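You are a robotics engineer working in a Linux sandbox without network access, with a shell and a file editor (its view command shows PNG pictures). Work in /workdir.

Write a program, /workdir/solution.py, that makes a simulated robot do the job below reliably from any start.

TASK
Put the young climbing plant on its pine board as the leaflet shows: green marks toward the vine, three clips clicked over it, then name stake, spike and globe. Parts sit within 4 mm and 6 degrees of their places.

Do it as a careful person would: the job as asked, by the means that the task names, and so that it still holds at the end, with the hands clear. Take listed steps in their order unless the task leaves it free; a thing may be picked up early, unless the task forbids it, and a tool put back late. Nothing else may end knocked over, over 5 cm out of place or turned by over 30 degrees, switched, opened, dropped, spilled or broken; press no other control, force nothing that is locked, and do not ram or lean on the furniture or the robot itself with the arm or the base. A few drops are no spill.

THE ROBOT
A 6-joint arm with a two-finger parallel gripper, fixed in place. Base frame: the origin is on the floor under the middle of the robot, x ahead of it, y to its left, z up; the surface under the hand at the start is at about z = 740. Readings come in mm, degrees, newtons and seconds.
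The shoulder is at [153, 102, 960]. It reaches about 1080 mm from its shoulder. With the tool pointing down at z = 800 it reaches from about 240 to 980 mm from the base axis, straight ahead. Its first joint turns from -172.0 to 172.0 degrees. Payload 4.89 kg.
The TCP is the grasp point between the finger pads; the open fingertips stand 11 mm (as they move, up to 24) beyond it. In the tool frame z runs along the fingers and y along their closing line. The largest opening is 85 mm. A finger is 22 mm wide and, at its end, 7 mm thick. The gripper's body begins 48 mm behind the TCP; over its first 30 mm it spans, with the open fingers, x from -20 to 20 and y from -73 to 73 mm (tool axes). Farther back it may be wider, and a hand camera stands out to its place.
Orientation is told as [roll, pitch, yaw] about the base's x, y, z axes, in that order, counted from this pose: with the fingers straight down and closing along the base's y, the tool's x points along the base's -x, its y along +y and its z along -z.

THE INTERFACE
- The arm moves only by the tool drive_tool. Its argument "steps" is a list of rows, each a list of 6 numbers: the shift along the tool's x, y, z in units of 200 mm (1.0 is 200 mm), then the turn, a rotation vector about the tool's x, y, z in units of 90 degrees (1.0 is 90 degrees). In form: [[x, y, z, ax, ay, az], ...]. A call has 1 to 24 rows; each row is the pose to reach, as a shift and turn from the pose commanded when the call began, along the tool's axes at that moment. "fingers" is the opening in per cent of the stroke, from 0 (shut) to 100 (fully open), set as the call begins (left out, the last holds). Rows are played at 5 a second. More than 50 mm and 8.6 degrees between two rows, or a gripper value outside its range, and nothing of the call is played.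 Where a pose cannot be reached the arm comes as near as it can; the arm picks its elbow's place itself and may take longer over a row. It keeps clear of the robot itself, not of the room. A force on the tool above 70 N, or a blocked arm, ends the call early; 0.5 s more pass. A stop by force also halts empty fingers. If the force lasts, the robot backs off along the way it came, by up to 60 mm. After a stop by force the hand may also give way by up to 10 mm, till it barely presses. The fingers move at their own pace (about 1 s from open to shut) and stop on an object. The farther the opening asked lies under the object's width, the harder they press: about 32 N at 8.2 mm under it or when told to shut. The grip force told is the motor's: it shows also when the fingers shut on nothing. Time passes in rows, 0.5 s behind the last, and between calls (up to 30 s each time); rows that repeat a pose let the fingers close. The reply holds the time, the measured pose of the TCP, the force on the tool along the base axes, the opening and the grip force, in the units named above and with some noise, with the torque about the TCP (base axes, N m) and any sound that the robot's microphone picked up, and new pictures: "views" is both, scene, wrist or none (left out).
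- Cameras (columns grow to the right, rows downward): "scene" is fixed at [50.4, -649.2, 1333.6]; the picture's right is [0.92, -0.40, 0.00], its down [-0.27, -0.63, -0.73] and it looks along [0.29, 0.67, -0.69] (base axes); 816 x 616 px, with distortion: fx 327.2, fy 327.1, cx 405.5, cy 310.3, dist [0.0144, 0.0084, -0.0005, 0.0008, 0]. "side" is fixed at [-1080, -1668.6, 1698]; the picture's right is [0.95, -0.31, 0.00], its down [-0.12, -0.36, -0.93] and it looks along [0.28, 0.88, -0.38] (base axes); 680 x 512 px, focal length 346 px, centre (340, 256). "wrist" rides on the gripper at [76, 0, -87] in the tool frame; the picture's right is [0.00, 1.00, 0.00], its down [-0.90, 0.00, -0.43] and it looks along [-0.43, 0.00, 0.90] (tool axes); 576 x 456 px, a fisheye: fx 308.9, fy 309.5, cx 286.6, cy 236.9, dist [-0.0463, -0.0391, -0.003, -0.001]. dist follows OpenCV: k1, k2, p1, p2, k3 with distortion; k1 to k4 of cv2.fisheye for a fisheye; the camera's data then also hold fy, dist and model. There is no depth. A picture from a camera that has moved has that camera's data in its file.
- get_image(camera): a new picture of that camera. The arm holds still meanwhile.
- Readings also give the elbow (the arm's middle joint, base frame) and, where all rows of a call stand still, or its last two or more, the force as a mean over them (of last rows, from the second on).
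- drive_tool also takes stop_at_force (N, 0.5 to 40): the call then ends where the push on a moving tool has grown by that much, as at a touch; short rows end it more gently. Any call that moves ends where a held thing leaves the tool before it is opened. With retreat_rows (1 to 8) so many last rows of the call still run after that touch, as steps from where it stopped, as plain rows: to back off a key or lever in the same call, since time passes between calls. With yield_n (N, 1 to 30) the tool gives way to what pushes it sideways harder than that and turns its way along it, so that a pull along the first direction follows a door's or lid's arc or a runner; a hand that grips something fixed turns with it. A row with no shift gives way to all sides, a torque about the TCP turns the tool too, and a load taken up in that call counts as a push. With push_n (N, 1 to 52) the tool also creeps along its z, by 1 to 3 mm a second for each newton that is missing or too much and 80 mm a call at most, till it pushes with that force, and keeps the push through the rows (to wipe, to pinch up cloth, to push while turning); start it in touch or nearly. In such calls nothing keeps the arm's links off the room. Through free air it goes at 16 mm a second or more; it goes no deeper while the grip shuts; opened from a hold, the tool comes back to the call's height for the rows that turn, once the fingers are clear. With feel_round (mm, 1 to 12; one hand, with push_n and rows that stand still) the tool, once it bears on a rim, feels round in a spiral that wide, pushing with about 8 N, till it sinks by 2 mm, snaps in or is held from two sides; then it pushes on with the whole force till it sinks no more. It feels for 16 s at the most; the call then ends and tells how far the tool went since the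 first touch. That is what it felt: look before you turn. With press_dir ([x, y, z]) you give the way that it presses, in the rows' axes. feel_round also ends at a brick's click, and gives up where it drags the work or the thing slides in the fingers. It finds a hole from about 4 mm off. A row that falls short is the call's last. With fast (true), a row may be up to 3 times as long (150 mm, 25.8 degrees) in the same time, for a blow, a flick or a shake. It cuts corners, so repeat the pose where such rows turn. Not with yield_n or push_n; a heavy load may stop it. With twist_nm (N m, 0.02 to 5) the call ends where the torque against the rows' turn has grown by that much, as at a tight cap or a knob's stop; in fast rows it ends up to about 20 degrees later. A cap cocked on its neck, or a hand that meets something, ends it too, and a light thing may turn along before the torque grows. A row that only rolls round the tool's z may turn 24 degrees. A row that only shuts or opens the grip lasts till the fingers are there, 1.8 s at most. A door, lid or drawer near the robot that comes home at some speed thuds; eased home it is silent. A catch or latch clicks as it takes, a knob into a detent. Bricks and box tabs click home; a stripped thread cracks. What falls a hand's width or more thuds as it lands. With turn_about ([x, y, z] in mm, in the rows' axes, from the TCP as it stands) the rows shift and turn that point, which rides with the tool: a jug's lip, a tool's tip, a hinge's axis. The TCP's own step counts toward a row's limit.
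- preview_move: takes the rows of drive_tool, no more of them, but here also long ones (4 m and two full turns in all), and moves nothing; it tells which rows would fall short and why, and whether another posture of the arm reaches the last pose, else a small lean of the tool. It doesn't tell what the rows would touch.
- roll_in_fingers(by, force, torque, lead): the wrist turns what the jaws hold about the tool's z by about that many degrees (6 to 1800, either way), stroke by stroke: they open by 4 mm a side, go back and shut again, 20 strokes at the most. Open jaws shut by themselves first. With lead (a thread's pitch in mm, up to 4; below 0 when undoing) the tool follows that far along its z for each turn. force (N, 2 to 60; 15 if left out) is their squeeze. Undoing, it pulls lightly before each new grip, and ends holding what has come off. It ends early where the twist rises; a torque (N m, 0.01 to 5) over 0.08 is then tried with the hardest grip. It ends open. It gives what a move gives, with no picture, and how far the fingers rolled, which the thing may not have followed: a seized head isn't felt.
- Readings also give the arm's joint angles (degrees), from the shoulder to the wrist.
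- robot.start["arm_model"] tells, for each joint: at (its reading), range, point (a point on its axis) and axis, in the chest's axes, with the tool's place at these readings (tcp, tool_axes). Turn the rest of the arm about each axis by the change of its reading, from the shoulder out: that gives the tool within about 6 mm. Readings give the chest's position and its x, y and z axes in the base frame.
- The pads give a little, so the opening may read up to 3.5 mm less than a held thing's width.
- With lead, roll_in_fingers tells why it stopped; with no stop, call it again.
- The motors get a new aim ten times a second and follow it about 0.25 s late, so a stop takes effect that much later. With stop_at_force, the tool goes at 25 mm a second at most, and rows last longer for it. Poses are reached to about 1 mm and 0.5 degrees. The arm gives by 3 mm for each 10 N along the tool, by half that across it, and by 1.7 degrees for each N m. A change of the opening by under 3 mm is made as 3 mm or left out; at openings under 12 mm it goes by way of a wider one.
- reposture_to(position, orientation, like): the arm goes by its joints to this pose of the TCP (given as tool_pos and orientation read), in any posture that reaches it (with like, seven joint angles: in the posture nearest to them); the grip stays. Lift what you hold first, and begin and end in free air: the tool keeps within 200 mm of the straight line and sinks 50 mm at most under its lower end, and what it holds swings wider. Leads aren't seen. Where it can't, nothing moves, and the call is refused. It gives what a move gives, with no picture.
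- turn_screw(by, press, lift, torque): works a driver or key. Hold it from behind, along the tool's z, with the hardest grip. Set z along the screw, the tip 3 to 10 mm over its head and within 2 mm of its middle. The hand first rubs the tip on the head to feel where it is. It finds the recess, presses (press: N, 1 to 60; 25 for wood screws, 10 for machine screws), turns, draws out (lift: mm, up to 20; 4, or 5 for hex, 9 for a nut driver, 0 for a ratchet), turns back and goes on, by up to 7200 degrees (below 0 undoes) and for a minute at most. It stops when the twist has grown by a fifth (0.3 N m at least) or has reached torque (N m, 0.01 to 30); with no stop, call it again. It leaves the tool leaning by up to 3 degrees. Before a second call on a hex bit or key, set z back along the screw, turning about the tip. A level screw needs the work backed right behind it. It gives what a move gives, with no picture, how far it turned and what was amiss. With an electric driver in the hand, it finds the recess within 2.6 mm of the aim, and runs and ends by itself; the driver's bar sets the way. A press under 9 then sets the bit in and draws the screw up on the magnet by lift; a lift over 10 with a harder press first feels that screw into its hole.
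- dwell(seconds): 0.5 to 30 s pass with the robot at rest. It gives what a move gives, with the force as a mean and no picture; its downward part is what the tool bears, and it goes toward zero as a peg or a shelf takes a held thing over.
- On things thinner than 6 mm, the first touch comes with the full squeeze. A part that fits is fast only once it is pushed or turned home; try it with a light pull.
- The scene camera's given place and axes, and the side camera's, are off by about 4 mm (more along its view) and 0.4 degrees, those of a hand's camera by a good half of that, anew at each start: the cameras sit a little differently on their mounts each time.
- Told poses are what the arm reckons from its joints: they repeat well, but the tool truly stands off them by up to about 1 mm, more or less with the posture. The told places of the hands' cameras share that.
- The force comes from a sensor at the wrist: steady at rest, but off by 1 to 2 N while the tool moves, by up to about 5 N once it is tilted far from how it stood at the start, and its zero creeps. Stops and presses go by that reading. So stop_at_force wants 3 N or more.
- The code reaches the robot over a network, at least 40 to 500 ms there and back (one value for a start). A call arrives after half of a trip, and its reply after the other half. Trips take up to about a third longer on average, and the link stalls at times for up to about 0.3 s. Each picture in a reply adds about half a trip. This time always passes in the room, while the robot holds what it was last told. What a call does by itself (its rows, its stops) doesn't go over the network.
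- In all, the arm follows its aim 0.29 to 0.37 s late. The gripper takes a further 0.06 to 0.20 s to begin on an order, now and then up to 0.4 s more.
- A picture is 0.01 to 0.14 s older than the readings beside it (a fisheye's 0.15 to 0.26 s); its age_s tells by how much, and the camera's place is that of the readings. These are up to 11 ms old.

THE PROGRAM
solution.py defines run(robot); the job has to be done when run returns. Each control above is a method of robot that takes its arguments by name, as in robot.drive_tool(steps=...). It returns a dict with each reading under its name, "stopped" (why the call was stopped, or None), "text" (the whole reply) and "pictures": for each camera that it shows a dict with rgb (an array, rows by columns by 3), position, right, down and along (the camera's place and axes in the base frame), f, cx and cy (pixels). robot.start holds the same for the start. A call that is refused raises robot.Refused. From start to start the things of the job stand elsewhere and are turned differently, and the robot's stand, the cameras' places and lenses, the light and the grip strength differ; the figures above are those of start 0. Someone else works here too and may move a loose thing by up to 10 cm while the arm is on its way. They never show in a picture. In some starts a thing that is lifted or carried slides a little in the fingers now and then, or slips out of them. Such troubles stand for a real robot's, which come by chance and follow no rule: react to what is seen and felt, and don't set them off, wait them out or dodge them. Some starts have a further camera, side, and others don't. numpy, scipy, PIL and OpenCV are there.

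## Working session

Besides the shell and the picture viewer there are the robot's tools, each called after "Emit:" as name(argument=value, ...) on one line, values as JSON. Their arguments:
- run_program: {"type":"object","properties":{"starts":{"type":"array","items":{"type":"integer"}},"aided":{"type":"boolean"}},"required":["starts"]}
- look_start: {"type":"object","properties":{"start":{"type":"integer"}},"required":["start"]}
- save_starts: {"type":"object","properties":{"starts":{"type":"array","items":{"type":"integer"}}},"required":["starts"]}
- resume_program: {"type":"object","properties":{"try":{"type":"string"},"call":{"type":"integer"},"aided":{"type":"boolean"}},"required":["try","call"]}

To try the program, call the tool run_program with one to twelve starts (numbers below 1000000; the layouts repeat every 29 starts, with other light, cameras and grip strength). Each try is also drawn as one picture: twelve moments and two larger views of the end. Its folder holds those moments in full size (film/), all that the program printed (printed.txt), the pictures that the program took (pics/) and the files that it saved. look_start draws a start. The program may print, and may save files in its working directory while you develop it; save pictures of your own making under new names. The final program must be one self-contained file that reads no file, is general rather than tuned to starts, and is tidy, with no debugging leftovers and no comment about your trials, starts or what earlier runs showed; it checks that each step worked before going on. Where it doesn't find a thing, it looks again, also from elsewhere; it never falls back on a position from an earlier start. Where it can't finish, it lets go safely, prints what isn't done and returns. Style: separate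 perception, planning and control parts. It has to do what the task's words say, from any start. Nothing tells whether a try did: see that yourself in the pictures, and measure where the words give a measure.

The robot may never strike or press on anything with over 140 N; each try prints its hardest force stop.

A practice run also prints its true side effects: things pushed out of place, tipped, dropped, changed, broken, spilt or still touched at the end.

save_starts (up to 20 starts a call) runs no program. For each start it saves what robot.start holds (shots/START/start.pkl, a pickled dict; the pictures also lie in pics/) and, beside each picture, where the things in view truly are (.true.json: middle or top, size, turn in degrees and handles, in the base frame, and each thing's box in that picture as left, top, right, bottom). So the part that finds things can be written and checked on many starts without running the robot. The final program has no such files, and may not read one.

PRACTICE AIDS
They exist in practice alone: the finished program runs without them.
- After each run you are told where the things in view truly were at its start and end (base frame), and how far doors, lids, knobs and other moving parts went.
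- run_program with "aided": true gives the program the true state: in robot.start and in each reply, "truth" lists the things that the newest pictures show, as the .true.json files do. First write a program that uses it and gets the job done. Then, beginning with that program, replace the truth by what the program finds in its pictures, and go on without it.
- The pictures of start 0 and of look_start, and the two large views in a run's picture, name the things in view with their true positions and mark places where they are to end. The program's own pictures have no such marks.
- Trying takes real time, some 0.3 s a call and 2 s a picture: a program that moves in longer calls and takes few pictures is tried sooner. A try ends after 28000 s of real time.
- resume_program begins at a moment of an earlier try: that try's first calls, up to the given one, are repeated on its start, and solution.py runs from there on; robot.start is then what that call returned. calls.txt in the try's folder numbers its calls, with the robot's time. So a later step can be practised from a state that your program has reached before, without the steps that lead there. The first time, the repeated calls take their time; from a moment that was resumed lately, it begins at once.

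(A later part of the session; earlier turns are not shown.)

Emit:
run_program(starts=[2,5,4,6,7,8], aided=true)

```text
start 2: the program ran to its end; ended at 787 s after 375 calls; force stops 0; side effects: none; picture: runs/040_start2/film.png
truly, at the start (base frame, mm): filled nursery pot middle [774.0, -78.0, 811.0], turned -164.0 degrees; notched pine board middle [433.0, 13.0, 767.0], turned 45.0 degrees; young climbing plant middle [510.0, 146.0, 918.0], turned -45.0 degrees; white name stake middle [838.0, -373.0, 797.0], turned -45.0 degrees; clay watering spike middle [585.0, -175.0, 788.0], turned 84.0 degrees; blue watering globe middle [896.0, -190.0, 797.0], turned 61.0 degrees; green vine clip middle [790.0, -277.0, 756.0], turned 67.0 degrees; green vine clip middle [814.0, -414.0, 756.0], turned 107.0 degrees; green vine clip middle [734.0, -355.0, 756.0], turned 28.0 degrees; staking kit board middle [658.0, -59.0, 761.0], turned -45.0 degrees
truly, at the end (base frame, mm): filled nursery pot middle [775.0, -77.0, 811.0], turned -6.0 degrees; notched pine board middle [777.0, -47.0, 979.0], turned -6.0 degrees; young climbing plant middle [773.0, -84.0, 980.0], turned -5.0 degrees; white name stake middle [724.0, -105.0, 868.0], turned -6.0 degrees; clay watering spike middle [819.0, -108.0, 843.0], turned -138.0 degrees; blue watering globe middle [819.0, -108.0, 892.0], turned 94.0 degrees; green vine clip middle [776.0, -60.0, 924.0], turned -6.0 degrees; green vine clip middle [776.0, -60.0, 1064.0], turned -6.0 degrees; green vine clip middle [776.0, -60.0, 994.0], turned -6.0 degrees
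truly, parts that move: mailer right front ear turns from 90 (shut) to 0 (open) degrees: -0 at the start, -0 to -0 on the way, -0 at the end; mailer right inner wall turns from 90 (shut) to 0 (open) degrees: 0 at the start, 0 to 0 on the way, 0 at the end; mailer right outer wall turns from 90 (shut) to 0 (open) degrees: -0 at the start, -0 to -0 on the way, -0 at the end; mailer front wall turns from 90 (shut) to 0 (open) degrees: 0 at the start, 0 to 0 on the way, 0 at the end; mailer left front ear turns from 90 (shut) to 0 (open) degrees: -0 at the start, -0 to -0 on the way, -0 at the end; mailer left inner wall turns from 90 (shut) to 0 (open) degrees: 0 at the start, 0 to 0 on the way, 0 at the end; mailer left outer wall turns from 90 (shut) to 0 (open) degrees: -0 at the start, -0 to -0 on the way, -0 at the end
ert<seat F [ 0.5 -1.8 -2.2] w 47.6 g 17.5 p [813.1, -118.1, 945.4] 
[371 777s]  move line<insert<seat F [ 0.7 -1.6 -0.3] w 47.6 g 17.3 p [813.6, -118.0, 920.9] stopped in row 8: the force on the tool changed by as much as was aske
[372 780s]  move grip<release<insert F [ 1.1 -1.9 -0.9] w 56.4 g 0.0 p [813.6, -118.0, 920.9] 
[374 782s] track pot ok 0.92/51 e[-0.1  2.1  0.6] y0.5 t0/0 sits<seat
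[374 782s] track spike ok 1.0/36 e[-0.1 -0.  -1. ] y0.0 t0/0 sits<seat
[374 782s] track globe ok 0.91/114 e[ 1.1  2.8 -0.8] y0.0 t3/0 sits<seat
[374 782s] SITS globe True [0.4 3.3]
[375 787s] END cpu 78

start 5: the program ran to its end; ended at 654 s after 341 calls; force stops 0; side effects: none; picture: runs/040_start5/film.png
truly, at the start (base frame, mm): filled nursery pot middle [697.0, -25.0, 811.0], turned -45.0 degrees; notched pine board middle [438.0, 14.0, 767.0], turned 45.0 degrees; young climbing plant middle [515.0, 147.0, 918.0], turned -45.0 degrees; white name stake middle [847.0, -369.0, 797.0], turned -45.0 degrees; clay watering spike middle [799.0, -98.0, 788.0], turned 156.0 degrees; blue watering globe middle [977.0, -310.0, 797.0], turned 99.0 degrees; green vine clip middle [698.0, -287.0, 756.0], turned -72.0 degrees; green vine clip middle [532.0, 8.0, 756.0], turned -76.0 degrees; green vine clip middle [724.0, -360.0, 752.0], turned 45.0 degrees
truly, at the end (base frame, mm): filled nursery pot middle [698.0, -24.0, 811.0], turned -1.0 degrees; notched pine board middle [698.0, 5.0, 979.0], turned -1.0 degrees; young climbing plant middle [697.0, -32.0, 980.0], turned 0.0 degrees; white name stake middle [651.0, -56.0, 868.0], turned -1.0 degrees; clay watering spike middle [745.0, -53.0, 843.0], turned 145.0 degrees; blue watering globe middle [745.0, -52.0, 892.0], turned -178.0 degrees; green vine clip middle [698.0, -8.0, 924.0], turned -1.0 degrees; green vine clip middle [698.0, -8.0, 994.0], turned -1.0 degrees; green vine clip middle [698.0, -8.0, 1064.0], turned -1.0 degrees
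e<insert<seat F [-0.2  7.   2. ] w 47.6 g 17.5 p [740.4, -64.1, 920.7] stopped in row 8: the force on the tool changed by as much as was aske
[338 647s]  move grip<release<insert F [-0.4  6.8  1.4] w 56.3 g 0.0 p [740.4, -64.1, 920.7] 
[340 649s] track pot ok 0.93/56 e[0.3 0.5 0.3] y0.7 t0/0 sits<seat
[340 649s] track spike ok 0.98/41 e[ 0.1  0.  -1.3] y0.0 t1/0 sits<seat
[340 649s] track globe ok 0.88/119 e[ 0.8  1.7 -1. ] y0.0 t3/0 sits<seat
[340 649s] SITS globe True [0.5 3. ]
[341 654s]  move rise<stand_clear F [-0.5 -0.1  0.4] w 56.3 g 0.1 p [612.3, -98.8, 1260.1] 
[341 654s] END cpu 83

start 4: the program ran to its end; ended at 688 s after 310 calls; force stops 0; side effects: none; picture: runs/040_start4/film.png
truly, at the start (base frame, mm): filled nursery pot middle [750.0, 17.0, 811.0], turned 151.0 degrees; notched pine board middle [469.0, 30.0, 767.0], turned 47.0 degrees; young climbing plant middle [540.0, 166.0, 918.0], turned -43.0 degrees; white name stake middle [893.0, -336.0, 797.0], turned -43.0 degrees; clay watering spike middle [558.0, -117.0, 788.0], turned 123.0 degrees; blue watering globe middle [977.0, -239.0, 797.0], turned 144.0 degrees; green vine clip middle [954.0, -84.0, 756.0], turned -118.0 degrees; green vine clip middle [802.0, -313.0, 756.0], turned 47.0 degrees; green vine clip middle [847.0, -379.0, 756.0], turned 159.0 degrees; staking kit board middle [698.0, -32.0, 761.0], turned -43.0 degrees
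truly, at the end (base frame, mm): filled nursery pot middle [750.0, -64.0, 811.0], turned -12.0 degrees; notched pine board middle [758.0, -35.0, 979.0], turned -14.0 degrees; young climbing plant middle [749.0, -71.0, 980.0], turned -13.0 degrees; white name stake middle [892.0, -338.0, 797.0], turned -43.0 degrees; clay watering spike middle [558.0, -118.0, 788.0], turned 122.0 degrees; blue watering globe middle [977.0, -239.0, 797.0], turned 144.0 degrees; green vine clip middle [762.0, -112.0, 869.0], turned 11.0 degrees; green vine clip middle [802.0, -314.0, 756.0], turned 47.0 degrees; green vine clip middle [847.0, -379.0, 756.0], turned 158.0 degrees
truly, parts that move: mailer right front ear turns from 90 (shut) to 0 (open) degrees: -0 at the start, -0 to -0 on the way, -0 at the end; mailer front wall turns from 90 (shut) to 0 (open) degrees: 0 at the start, 0 to 0 on the way, 0 at the end; mailer left front ear turns from 90 (shut) to 0 (open) degrees: -0 at the start, -0 to -0 on the way, -0 at the end
 [752.7, -32.2, 931.6] 
[302 666s]  move grip<click<fit_clip F [-0.3 -1.8 -1.1] w 49.3 g 0.0 p [752.6, -32.1, 931.7] 
[303 668s]  move grip<click<fit_clip F [ 0.2  0.3 -1.7] w 45.5 g 1.4 p [752.8, -31.6, 931.8] 
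[304 669s]  move grip<click<fit_clip F [ 0.1 -1.1 -0.2] w 42.0 g 0.3 p [752.2, -32.0, 931.9] 
[305 671s]  move grip<click<fit_clip F [-0.1 -1.8 -0.1] w 36.0 g 2.3 p [752.9, -31.8, 932.1] 
[306 673s]  move grip<click<fit_clip F [-0.5 -2.5 -1. ] w 62.9 g 0.0 p [752.9, -31.8, 932.1] 
clip 1: clip 1 did not click
Not done: clip 1, clip 2, clip 3, stake, spike, globe
[310 688s] END cpu 82

start 6: the program ran to its end; ended at 671 s after 360 calls; force stops 0; side effects: none; picture: runs/040_start6/film.png
truly, at the start (base frame, mm): filled nursery pot middle [764.0, 0.0, 811.0], turned -60.0 degrees; notched pine board middle [489.0, 28.0, 767.0], turned 45.0 degrees; young climbing plant middle [566.0, 160.0, 918.0], turned -45.0 degrees; white name stake middle [896.0, -358.0, 797.0], turned -45.0 degrees; clay watering spike middle [831.0, -245.0, 788.0], turned -160.0 degrees; blue watering globe middle [991.0, -139.0, 797.0], turned -108.0 degrees; green vine clip middle [531.0, 92.0, 756.0], turned 109.0 degrees; green vine clip middle [786.0, -165.0, 756.0], turned 110.0 degrees; green vine clip middle [889.0, -62.0, 756.0], turned -165.0 degrees
truly, at the end (base frame, mm): filled nursery pot middle [764.0, -1.0, 811.0], turned 3.0 degrees; notched pine board middle [762.0, 29.0, 979.0], turned 3.0 degrees; young climbing plant middle [765.0, -9.0, 980.0], turned 3.0 degrees; white name stake middle [719.0, -36.0, 868.0], turned 3.0 degrees; clay watering spike middle [812.0, -27.0, 843.0], turned -73.0 degrees; blue watering globe middle [812.0, -27.0, 892.0], turned -66.0 degrees; green vine clip middle [763.0, 16.0, 994.0], turned 3.0 degrees; green vine clip middle [763.0, 16.0, 924.0], turned 3.0 degrees; green vine clip middle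 [763.0, 16.0, 1064.0], turned 3.0 degrees
nsert<seat F [ 0.2 -5.1  1.3] w 47.6 g 20.9 p [808.5, -37.3, 920.7] stopped in row 8: the force on the tool changed by as much as was aske
[357 664s]  move grip<release<insert F [ 0.1 -5.   0.8] w 56.4 g 0.1 p [808.5, -37.2, 920.7] 
[359 666s] track pot ok 0.96/55 e[-0.1  1.2  0.2] y0.4 t0/0 sits<seat
[359 666s] track spike ok 0.96/41 e[ 0.4  1.2 -1.4] y0.0 t0/0 sits<seat
[359 666s] track globe ok 0.85/115 e[ 1.2  2.3 -1. ] y0.0 t2/0 sits<seat
[359 666s] SITS globe True [0.9 1.6]
[360 671s]  move rise<stand_clear F [ 0.5 -0.8 -0.9] w 56.4 g 0.0 p [616.1, -69.3, 1259.8] 
[360 671s] END cpu 81

start 7: the program ran to its end; ended at 485 s after 212 calls; force stops 0; side effects: none; picture: runs/040_start7/film.png
truly, at the start (base frame, mm): filled nursery pot middle [740.0, -162.0, 811.0], turned -19.0 degrees; notched pine board middle [578.0, 91.0, 767.0], turned 0.0 degrees; young climbing plant middle [727.0, 130.0, 918.0], turned -90.0 degrees; white name stake middle [593.0, -470.0, 797.0], turned -90.0 degrees; clay watering spike middle [579.0, -165.0, 788.0], turned 159.0 degrees; blue watering globe middle [688.0, -514.0, 797.0], turned 46.0 degrees; green vine clip middle [599.0, -530.0, 756.0], turned 22.0 degrees; green vine clip middle [621.0, -386.0, 756.0], turned -77.0 degrees; green vine clip middle [579.0, -336.0, 756.0], turned -170.0 degrees; staking kit board middle [687.0, -120.0, 761.0], turned -90.0 degrees
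truly, at the end (base frame, mm): filled nursery pot middle [739.0, -162.0, 811.0], turned -14.0 degrees; notched pine board middle [746.0, -133.0, 979.0], turned -14.0 degrees; young climbing plant middle [556.0, 165.0, 758.0], turned -149.0 degrees; white name stake middle [592.0, -470.0, 797.0], turned -90.0 degrees; clay watering spike middle [579.0, -165.0, 788.0], turned 159.0 degrees; blue watering globe middle [688.0, -514.0, 797.0], turned 46.0 degrees; green vine clip middle [599.0, -530.0, 756.0], turned 22.0 degrees; green vine clip middle [663.0, 233.0, 756.0], turned -17.0 degrees; green vine clip middle [620.0, -321.0, 756.0], turned -117.0 degrees
truly, parts that move: mailer right front ear turns from 90 (shut) to 0 (open) degrees: -0 at the start, -0 to -0 on the way, -0 at the end; mailer right inner wall turns from 90 (shut) to 0 (open) degrees: 0 at the start, 0 to 0 on the way, 0 at the end; mailer right outer wall turns from 90 (shut) to 0 (open) degrees: -0 at the start, -0 to -0 on the way, -0 at the end; mailer left front ear turns from 90 (shut) to 0 (open) degrees: -0 at the start, -0 to -0 on the way, -0 at the end; mailer left inner wall turns from 90 (shut) to 0 (open) degrees: 0 at the start, 0 to 0 on the way, 0 at the end; mailer front wall turns from 90 (shut) to 0 (open) degrees: 0 at the start, 0 to 0 on the way, 0 at the end; mailer left outer wall turns from 90 (shut) to 0 (open) degrees: -0 at the start, -0 to -0 on the way, -0 at the end
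t NO 0.28/56  search<locate
[181 408s] FALLEN plant NO 0.75/105  search<locate
plant: could not find the plant
[187 426s] track pot ok 0.79/93 e[-2.3 -0.7 -2.1] y-0.1 t0/0 refind<locate
[195 436s] find plant NO 0.75/36  search<locate
[195 436s] FALLEN plant NO 0.85/95  search<locate
[203 454s] find plant NO 0.18/182  search<locate
[203 454s] FALLEN plant NO 0.86/152  search<locate
[211 472s] find plant NO 0.2/134  search<locate
[211 472s] FALLEN plant NO 0.76/106  search<locate
plant: could not find the plant
Not done: plant, clip 1, clip 2, clip 3, stake, spike, globe
[212 484s] END cpu 159

start 8: the program ran to its end; ended at 754 s after 378 calls; force stops 0; side effects: none; picture: runs/040_start8/film.png
truly, at the start (base frame, mm): filled nursery pot middle [743.0, -45.0, 811.0], turned 160.0 degrees; notched pine board middle [453.0, -15.0, 767.0], turned 47.0 degrees; young climbing plant middle [526.0, 120.0, 918.0], turned -43.0 degrees; white name stake middle [873.0, -387.0, 797.0], turned -43.0 degrees; clay watering spike middle [794.0, -213.0, 788.0], turned -76.0 degrees; blue watering globe middle [1008.0, -301.0, 797.0], turned -63.0 degrees; green vine clip middle [474.0, -91.0, 756.0], turned 98.0 degrees; green vine clip middle [800.0, -298.0, 756.0], turned 79.0 degrees; green vine clip middle [871.0, -120.0, 756.0], turned 96.0 degrees
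truly, at the end (base frame, mm): filled nursery pot middle [741.0, -45.0, 811.0], turned 14.0 degrees; notched pine board middle [733.0, -16.0, 979.0], turned 15.0 degrees; young climbing plant middle [744.0, -53.0, 980.0], turned 15.0 degrees; white name stake middle [704.0, -89.0, 868.0], turned 14.0 degrees; clay watering spike middle [794.0, -60.0, 843.0], turned 13.0 degrees; blue watering globe middle [794.0, -59.0, 892.0], turned 37.0 degrees; green vine clip middle [737.0, -29.0, 1064.0], turned 15.0 degrees; green vine clip middle [737.0, -29.0, 994.0], turned 15.0 degrees; green vine clip middle [737.0, -29.0, 924.0], turned 15.0 degrees
ine<insert<seat F [ 0.3 -3.2  2.6] w 47.6 g 9.7 p [792.3, -71.3, 920.9] stopped in row 9: the force on the tool changed by as much as was aske
[375 746s]  move grip<release<insert F [-0.6 -3.3  1. ] w 56.8 g 0.0 p [792.2, -71.3, 920.9] 
[377 748s] track pot ok 0.96/50 e[0.2 1.7 0.2] y1.0 t0/0 sits<seat
[377 748s] track spike ok 1.0/32 e[ 0.2  1.7 -1. ] y0.0 t0/0 sits<seat
[377 748s] track globe ok 0.88/113 e[ 0.1  3.9 -0.2] y0.0 t3/0 sits<seat
[377 748s] SITS globe True [1.  3.3]
[378 754s]  move rise<stand_clear F [-0.1  0.2 -0.1] w 56.8 g 0.1 p [612.3, -99.0, 1260.2] 
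[378 754s] END cpu 83
```

```bash
cd /workdir; cat dev/lg.sh; dev/lg.sh 040_start4 | cut -c1-170 | sed -n 1,400p | grep -v "^$" | awk 'NR>60' | head -150
```

```text
#!/bin/bash
# lg.sh RUN [from to]: the log without the routine lines
python3 - "$@" <<'P'
import sys,glob,re
for d in sorted(glob.glob(f'/workdir/runs/{sys.argv[1]}*')):
    print('##',d.split('/')[-1]); lo,hi=(int(sys.argv[2]),int(sys.argv[3])) if len(sys.argv)>3 else (None,None)
    for l in open(d+'/printed.txt'):
        l=l.rstrip(); m=re.match(r'\[(\d+) ',l)
        if lo is not None:
            if m: k=int(m.group(1))
            if lo<=k<=hi: print(l[:150])
            continue
        e=re.search(r'e\[([^\]]*)\] y(-?[\d.]+)',l); big=e and (max(abs(float(x)) for x in e.group(1).split())>(3.2 if 'plant' not in l else 5) or abs(float(e.group(2)))>3)
        odd=' move ' in l and (('heard' in l and 'snap' not in l) or ('stopped' in l and 'insert' not in l))
        if not m or big or odd or re.search(r' NO |FAILED|SITS.*False|END|PICK .* s\d',l): print(l[:150])
P
```

View /workdir/runs/040_start4/film.png

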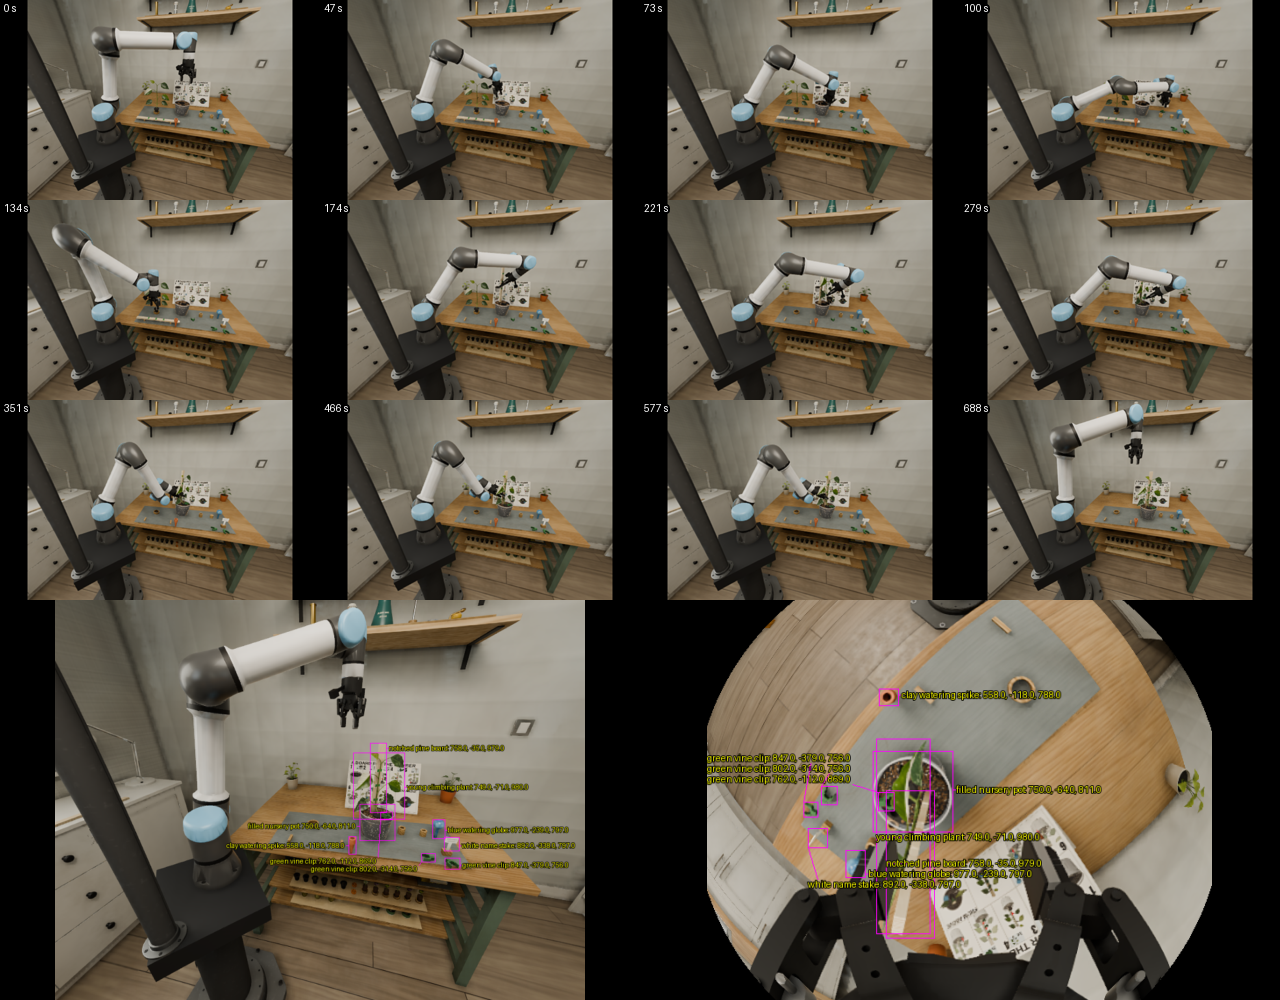

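```bash
cd /workdir; dev/lg.sh 040_start4 | cut -c1-150 | head -40; grep -n "PICK\|SITS" runs/040_start4/printed.txt | head -20
```

```text
## 040_start4
[11 21s] find clip 3 ok 0.86/58 e[ 1.2 -3.5  0.1] y-0.2 t90/90 find_bench
[31 95s] PICK clip 3 s0 tilt 0 room 28
[68 170s] weigh board ok 0.96/122 e[-0.7  1.  -0.1] y3.4 t90/90 d [-0.6  0.9 -1.2  0.2  0.3 -2.5] insert<seat
[116 272s] weigh clip 1 ok 1.0/23 e[10.4 12.9 -6.9] y0.0 t83/90 d [16.7 -0.  -6.5 -0.2  7.  -0. ] pick<pick
[116 272s] track globe ok 0.98/97 e[ 5.1 -0.2 -1.1] y0.0 t0/0 follow<pick
[118 276s] weigh clip 1 ok 0.82/22 e[-5.3 16.4 -5.2] y1.0 t90/97 d [16.8  0.3 -6.7 -0.   7.   0.2] insert<seat
[118 276s] track board ok 0.85/44 e[-0.4  4.8  0.6] y-0.1 t88/89 sight_seat<insert
[122 281s] weigh clip 1 ok 0.83/19 e[-5.5 16.3 -5. ] y0.0 t88/95 d [16.8  0.3 -6.7 -0.   7.   0.2] insert<seat
[134 299s] weigh clip 1 NO 0.52/22 e[-5.2 16.1 -5.1] y0.9 t89/96 d [16.8  0.3 -6.7 -0.   7.   0.2] is_home<insert
[137 304s] track clip 1 ok 0.42/75 e[-27.2  53.7  55.5] y-20.6 t87/101 sits<seat
[141 320s] track clip 1 NO 0.14/94 e[-25.2  50.1  56.2] y-20.9 t88/101 click<fit_clip
[153 342s] track board ok 0.86/79 e[ 5.2 -0.8  0.5] y0.0 t89/90 sight_seat<click
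[153 342s] track clip 1 NO 0.16/98 e[-22.6  48.5  55.8] y-20.5 t89/100 click<fit_clip
[161 358s]  move grip<click<fit_clip F [ 1.3 -1.8 -2. ] w 37.1 g 0.2 p [741.7, 35.4, 932.7] stopped in row 3: the held thing left the tool; the comman
[165 364s] track board ok 0.86/81 e[ 6.  -1.  -0.1] y0.4 t89/90 sight_seat<click
[165 364s] track clip 1 NO 0.19/105 e[-19.3  51.   55.2] y-20.1 t89/100 click<fit_clip
clip 1: clip 1 did not click
[185 420s] track clip 1 NO 0.15/134 e[-19.4  56.3  56. ] y-18.3 t88/98 click<fit_clip
[197 441s] track board ok 0.94/71 e[ 7.  -1.9  0.6] y1.8 t88/90 sight_seat<click
[197 441s] track clip 1 NO 0.16/99 e[-16.7  54.9  55.7] y-17.7 t89/98 click<fit_clip
[205 456s]  move grip<click<fit_clip F [ 1.  -2.3 -1.6] w 40.3 g 0.1 p [750.0, 15.0, 931.9] stopped in row 4: the held thing left the tool; the comman
[209 463s] track board ok 0.78/81 e[ 8.6 -2.2  0. ] y1.0 t88/90 sight_seat<click
[209 463s] track clip 1 NO 0.12/109 e[-12.9  57.1  56.2] y-18.6 t89/95 click<fit_clip
[216 476s]  move grip<click<fit_clip F [ 0.8 -1.4 -1. ] w 41.2 g 0.6 p [752.3, 7.8, 931.6] stopped in row 3: the held thing left the tool; the command
[217 478s]  move grip<click<fit_clip F [ 1.2 -1.7 -1.5] w 38.9 g 0.1 p [752.3, 7.8, 931.5] stopped in row 4: the held thing left the tool; the command
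clip 1: clip 1 did not click
[230 518s] track board ok 0.81/81 e[ 4.2 -2.5  0.3] y-0.2 t89/90 sight_seat<click
[230 518s] track clip 1 NO 0.15/120 e[-13.6  58.4  56.6] y-17.8 t89/95 click<fit_clip
[242 540s] track board ok 0.83/80 e[ 4.8 -2.9  0.1] y0.2 t89/90 sight_seat<click
[242 540s] track clip 1 NO 0.07/111 e[-12.2  58.8  56.4] y-18.3 t89/95 click<fit_clip
[254 562s] track clip 1 NO 0.2/96 e[-9.  60.3 56.6] y-20.0 t89/95 click<fit_clip
clip 1: clip 1 did not click
[273 613s] track clip 1 NO 0.21/100 e[-8.6 62.3 56.5] y-20.3 t89/95 click<fit_clip
[285 635s] track board ok 0.85/81 e[ 4.2 -2.7 -0. ] y0.4 t89/90 sight_seat<click
[285 635s] track clip 1 NO 0.18/96 e[-6.7 61.6 56.3] y-20.2 t89/95 click<fit_clip
[293 650s]  move grip<click<fit_clip F [ 0.1 -2.3 -0.9] w 40.0 g 1.0 p [754.5, -24.7, 931.0] stopped in row 4: the held thing left the tool; the comma
[297 656s] track clip 1 NO 0.2/98 e[-3.1 63.1 56.5] y-21.7 t88/95 click<fit_clip
clip 1: clip 1 did not click
Not done: clip 1, clip 2, clip 3, stake, spike, globe
28:[31 95s] PICK clip 3 s0 tilt 0 room 28
39:[51 134s] PICK board 0 tilt 0 room 45
56:[76 185s] SITS board True [0.5 0.5]
59:[78 190s] PICK plant 0 tilt 0 room 34
74:[103 241s] SITS plant True [2.4 1.8]
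77:[106 252s] PICK clip 1 0 tilt 0 room 20
106:[137 304s] SITS clip 1 True [5.7 2.3]
```

```bash
cd /workdir; dev/lg.sh 040_start7 | cut -c1-150 | head -50
```

```text
## 040_start7
[11 18s] find pot ok 0.93/221 e[-3.5 -1.8 -0.2] y0.2 t0/0 find_bench
[11 18s] find clip 1 ok 0.81/41 e[-3.3  1.1 -0.5] y-2.0 t90/90 find_bench
[11 18s] find clip 2 ok 0.89/40 e[-3.8 -0.7 -0.6] y0.6 t90/90 find_bench
[11 18s] find clip 3 ok 0.94/38 e[-3.9 -1.1  0.1] y-1.4 t90/90 find_bench
[11 18s] find stake ok 1.0/19 e[-4.6 -0.1 -0.1] y-1.8 t3/3 find_bench
[11 18s] find spike ok 1.0/42 e[-3.4 -1.5 -0.4] y0.0 t0/0 find_bench
[11 18s] find globe ok 1.0/37 e[-3.5 -0.5 -0.7] y0.0 t0/0 find_bench
[30 77s] PICK clip 2 s12 tilt 0 room 11
[33 84s] track clip 2 NO 0.81/171 e[-2.1  0.8 -0.2] y-0.2 t90/90 pick<pick
[33 84s] PICK FAILED
[35 89s] PICK clip 2 s12 tilt 0 room 11
[38 95s] track clip 2 NO 0.77/172 e[-2.   0.6 -0.2] y-0.0 t90/90 pick<pick
[38 95s] PICK FAILED
[40 99s] PICK clip 2 s12 tilt 0 room 11
[57 135s]  move line<put_down<set_aside F [-1.4  0.8  0.7] w 33.1 g 26.0 p [658.7, 250.7, 774.1] stopped in row 8: the force on the tool changed by as
[62 148s] PICK clip 3 s0 tilt 0 room 49
[65 154s] track clip 1 ok 0.74/47 e[-1.8  3.6 -1.4] y-2.9 t87/90 follow<pick
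[118 249s]  move line<pick<pick F [ 1.8  0.  -1.6] w 0.0 g 24.4 p [725.9, 129.1, 893.8] stopped in row 8: the held thing left the tool; the commanded 
plant: it slipped out of the fingers
[129 272s] find plant NO 0.28/85  search<locate
[129 272s] FALLEN plant NO 0.87/97  search<locate
[135 297s] find plant NO 0.22/109  refind<search
[135 297s] FALLEN plant NO 0.79/166  refind<search
[143 319s] find plant NO 0.45/64  search<locate
[143 319s] FALLEN plant NO 0.92/56  search<locate
[151 341s] find plant NO 0.3/73  search<locate
[151 341s] FALLEN plant NO 0.84/158  search<locate
plant: could not find the plant
[165 371s] find plant NO 0.32/85  search<locate
[165 371s] FALLEN plant NO 0.89/93  search<locate
[173 388s] find plant NO 0.63/3  search<locate
[173 388s] FALLEN plant NO 0.83/152  search<locate
[181 408s] find plant NO 0.28/56  search<locate
[181 408s] FALLEN plant NO 0.75/105  search<locate
plant: could not find the plant
[195 436s] find plant NO 0.75/36  search<locate
[195 436s] FALLEN plant NO 0.85/95  search<locate
[203 454s] find plant NO 0.18/182  search<locate
[203 454s] FALLEN plant NO 0.86/152  search<locate
[211 472s] find plant NO 0.2/134  search<locate
[211 472s] FALLEN plant NO 0.76/106  search<locate
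plant: could not find the plant
Not done: plant, clip 1, clip 2, clip 3, stake, spike, globe
[212 484s] END cpu 159
```

```bash
cd /workdir; dev/lg.sh 040_start4 104 140; cat dev/vt.py
```

```text
## 040_start4
[106 252s] track clip 1 ok 0.91/152 e[-0.2  0.1 -0.4] y-0.1 t90/90 look_closely<locate
[106 252s] PICK clip 1 0 tilt 0 room 20
[107 255s]  move grip<travel<pick F [ 0.3 -0.2  0.4] w 26.4 g 0.1 p [765.1, -134.3, 839.9]
[108 261s]  move travel<pick<pick F [ 4.  -0.1 -3.5] w 26.4 g 0.1 p [708.9, -186.0, 819.0]
[109 261s] track clip 1 ok 0.93/144 e[ 0.4 -0.3 -0.7] y0.1 t90/90 pick<pick
[113 268s]  move line<pick<pick F [ 3.5 -0.4 -3. ] w 26.4 g 0.0 p [737.6, -153.0, 774.8]
[114 270s]  move grip<pick<pick F [ 3.7 -0.3 -2.6] w 11.9 g 28.4 p [737.5, -153.0, 774.9]
[116 272s] weigh clip 1 ok 1.0/23 e[10.4 12.9 -6.9] y0.0 t83/90 d [16.7 -0.  -6.5 -0.2  7.  -0. ] pick<pick
[116 272s] track globe ok 0.98/97 e[ 5.1 -0.2 -1.1] y0.0 t0/0 follow<pick
[118 276s] weigh clip 1 ok 0.82/22 e[-5.3 16.4 -5.2] y1.0 t90/97 d [16.8  0.3 -6.7 -0.   7.   0.2] insert<seat
[118 276s] track pot ok 0.91/125 e[0.6 1.8 0.6] y-0.1 t0/0 sight_seat<insert
[118 276s] track board ok 0.85/44 e[-0.4  4.8  0.6] y-0.1 t88/89 sight_seat<insert
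[122 281s] weigh clip 1 ok 0.83/19 e[-5.5 16.3 -5. ] y0.0 t88/95 d [16.8  0.3 -6.7 -0.   7.   0.2] insert<seat
[122 281s] track pot ok 0.86/190 e[0.2 1.7 0.5] y-0.0 t0/0 sight_seat<insert
[122 281s] track board ok 0.82/33 e[-0.1  2.6 -0.1] y-0.1 t89/89 sight_seat<insert
[126 289s]  move line<insert<seat F [ 2.5  1.  -0.4] w 11.9 g 29.2 p [779.1, -26.4, 944.8]
[127 290s]  move line<insert<seat F [ 2.2  0.  -0.7] w 11.9 g 29.4 p [777.3, -18.0, 944.6]
[128 292s]  move line<insert<seat F [ 2.6  0.7 -0.5] w 11.9 g 29.0 p [772.9, -18.7, 945.0]
[129 293s]  move line<insert<seat F [ 2.4  0.8 -0.5] w 11.9 g 28.7 p [766.1, -20.9, 945.6]
[130 295s]  move line<insert<seat F [ 3.1  0.6 -1.1] w 11.9 g 29.5 p [759.1, -21.6, 945.4]
[131 296s]  move line<insert<seat F [ 2.7  0.4 -1.4] w 11.9 g 29.1 p [759.8, -18.7, 945.4]
[132 298s]  move line<insert<seat F [ 2.8  0.5 -1.1] w 11.9 g 28.9 p [757.9, -11.6, 945.2]
[133 299s]  move line<insert<seat F [ 3.1 -1.1 -1.6] w 11.9 g 28.8 p [757.3, -9.1, 945.0]
[134 299s] weigh clip 1 NO 0.52/22 e[-5.2 16.1 -5.1] y0.9 t89/96 d [16.8  0.3 -6.7 -0.   7.   0.2] is_home<insert
[134 299s] track pot ok 0.86/203 e[0.2 1.5 0.6] y-0.0 t0/0 sight_seat<is_home
[134 299s] track board ok 0.86/33 e[-0.4  2.5 -0. ] y-0.0 t89/89 sight_seat<is_home
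[135 302s]  move grip<release<insert F [ 2.8  0.4 -1.2] w 26.1 g 0.0 p [757.3, -9.1, 945.0]
[137 304s] track pot ok 0.79/169 e[0.3 1.7 0.5] y0.0 t0/0 sits<seat
[137 304s] track board ok 0.85/70 e[-0.1  2.4 -0.1] y0.0 t89/89 sits<seat
[137 304s] track clip 1 ok 0.42/75 e[-27.2  53.7  55.5] y-20.6 t87/101 sits<seat
[137 304s] SITS clip 1 True [5.7 2.3]
import sys,glob,json,time; sys.path.insert(0,'/workdir/dev')
from lib import *
np.set_printoptions(precision=2,suppress=True,linewidth=170)
def loadv(f,lens):
    d=pickle.load(open(f,'rb'))
    tool=Pose(d['tool_pos'],Rotation.from_euler('xyz',d['orientation'],degrees=True).as_matrix()@TOOL_DOWN)
    v=View(d,lens,tool,d['grip']); v.truth=d.get('truth'); v.raw=d['rgb']; v.name=f.split('/')[-1]; return v
def start_truth(n): return true_poses(json.load(open(f'/workdir/shots/{n}/pics/000_scene.true.json'))['things'])
def setcast(lens,views,M):
    P=M(box_points((-140,-400,0),(140,400,0.01),20))[None]; t=[]
    for v in views:
        px=v.project(P); ok=v.read(v.open_area,px)>0.9; t.append(np.log(v.read(v.rgb,px)[ok]+14))
    t=np.vstack(t); lens.cast=np.median(t-t.mean(1,keepdims=True),axis=0)
def draw(v,shape,pose,screens=(),size=300,pad=15):
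    m=Matches(v,shape,pose,list(screens),2)
    if not m.count: return np.zeros((size,size,3),np.uint8)
    lo,hi=m.pixels.min(0),m.pixels.max(0); c=(lo+hi)/2; s=size/(max(hi-lo)+2*pad)
    A=np.array([[s,0,size/2-s*c[0]],[0,s,size/2-s*c[1]]]); im=cv2.warpAffine(np.ascontiguousarray(v.raw[:,:,::-1]),A,(size,size),flags=cv2.INTER_CUBIC)
    ok=((np.abs(m.offsets)<1.2)*m.merits).max(1)>0.15
    for p,o,cr in zip(m.pixels,ok,m.creases): cv2.circle(im,tuple(np.round((p@A[:,:2].T+A[:,2])*16).astype(int)),16,((0,255,255) if cr else (255,255,0)) if o else (0,0,255),-1,cv2.LINE_AA,4)
    cv2.putText(im,f'{v.name[:-4]} {m.share():.2f}',(2,12),0,0.42,(255,0,255),1); return im
def sheet(ims,cols,out='/workdir/v/a.png'):
    while len(ims)%cols: ims.append(np.zeros_like(ims[0]))
    cv2.imwrite(out,np.vstack([np.hstack(ims[i:i+cols]) for i in range(0,len(ims),cols)]))
def delta(A,B): D=A.inverse()@B; return np.r_[D.p,vec_of(D.R)]
def resid(views,shape,pose,screens=()):
    R={}
    for v in views:
        m=Matches(v,shape,pose,list(screens),3)
        if not m.count: continue
        g,t=m.pull(np.zeros(m.count),1.0); sc=np.linalg.norm(pose(m.points)-v.pose.p,axis=1)/309
        for k in set(m.materials):
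            r=(m.materials==k)&(t>0.5)&~m.creases; R.setdefault(k,[]).extend((g*sc)[r])
    return {str(k):(round(float(np.median(v)),2),round(float(np.std(v)),2)) for k,v in R.items() if len(v)}
def run_lens(n):
    x,c=pickle.load(open('/workdir/dev/mounts.pkl','rb'))[n]; l=Lens(); l.mount=Pose(x[:3],rot_vec(x[3:])); l.cast=c; return l
def why(pl,pose,opening,ignore=()):
    q=pl.kin.joints(pose)
    if q is None:
        k=copy.copy(pl.kin); k.LOW=np.full(6,-999); k.HIGH=np.full(6,999); q=k.joints(pose); return f'kin {None if q is None else q.round(0)}'
    o=copy.copy(pl); out={}
    o.things={'x':Blob([(9e3,0,0)],1)}; out['base']=o.room(pose,opening,ignore); o.mat=None; o.floor=749.01; out['self']=o.room(pose,opening,ignore); o.mat=pl.mat; o.floor=pl.floor
    for n,t in pl.things.items():
        o.things={n:t}; r=o.room(pose,opening,ignore)
        if r<out['base']-1e-6: out[n]=r
    return ' '.join(f'{k}:{v:.0f}' for k,v in out.items() if v<15)
def up(x): return None if x is None else Pose(*x)
class Run:
    def __init__(s,name):
        s.dir=glob.glob(f'/workdir/runs/{name}*')[0]; s.meta=pickle.load(open(s.dir+'/meta.pkl','rb')); s.n=int(s.dir.split('start')[-1]); s.keys=[k for k in s.meta if isinstance(k,int)]
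        st=s.meta[s.keys[-1]]['state']; s.lens=Lens(up(st['mount'])); s.lens.cast=st['cast']; s.first=s.keys[0]
        have=sorted(int(f.split('/')[-1].split('_')[0]) for f in glob.glob(s.dir+'/pics/*_wrist.png')); s.file=dict(zip(s.keys,have[-len(s.keys):]))
    def view(s,k):
        m=s.meta[k]; f=f'{s.dir}/pics/{s.file[k]:03d}_wrist'; d=json.load(open(f+'.json')); d['rgb']=cv2.imread(f+'.png')[:,:,::-1].copy()
        tool=Pose(m['tool_pos'],Rotation.from_euler('xyz',m['orientation'],degrees=True).as_matrix()@TOOL_DOWN)
        v=View(d,s.lens,tool,m['grip']); v.truth=m['truth']; v.raw=d['rgb']; v.name=f'{k}.pkl'; v.where=m['where']; return v
    def scene(s,k):
        st=s.meta[k]['state'] if isinstance(k,int) else s.meta['step '+k]; c=Scene(); c.mat=up(st['mat']); c.poses={k:up(v) for k,v in st['poses'].items()}; c.potted=list(st['potted']); c.held=st['held']; c.hold=up(st['hold']); return c
    def after(s,k): return s.scene(min(x for x in s.keys if x>k))
KEY={'pot':('nursery',(0,0,62.5)),'board':('pine',(0,0,200)),'plant':('climbing',(8,0,169)),'stake':('name',(0,0,44)),'spike':('spike',(0,0,39)),'globe':('globe',(0,0,48)),'clip':('clip',(0,0,0))}
def terr(name,pose,truth):
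    k,c=KEY[kind_of(name)]; c=pose(c); T=[t for t in truth or [] if k in t['name']]
    if not T: return None
    t=min(T,key=lambda t:np.linalg.norm(c-t['centre'])); return c-t['centre']
def overlay(v,things,scale=1.5):
    im=cv2.resize(np.ascontiguousarray(v.raw[:,:,::-1]),None,fx=scale,fy=scale,interpolation=cv2.INTER_CUBIC)
    for i,(shape,pose) in enumerate(things):
        m=Matches(v,shape,pose,[t for j,t in enumerate(things) if j!=i],2)
        if not m.count: continue
        ok=((np.abs(m.offsets)<1.2)*m.merits).max(1)>0.15
        for p,o in zip(m.pixels,ok): cv2.circle(im,tuple(np.round(((p+.5)*scale-.5)*16).astype(int)),18,(255,255,0) if o else (0,0,255),-1,cv2.LINE_AA,4)
    cv2.putText(im,v.name[:-4],(2,14),0,0.5,(255,0,255),1); return im
```

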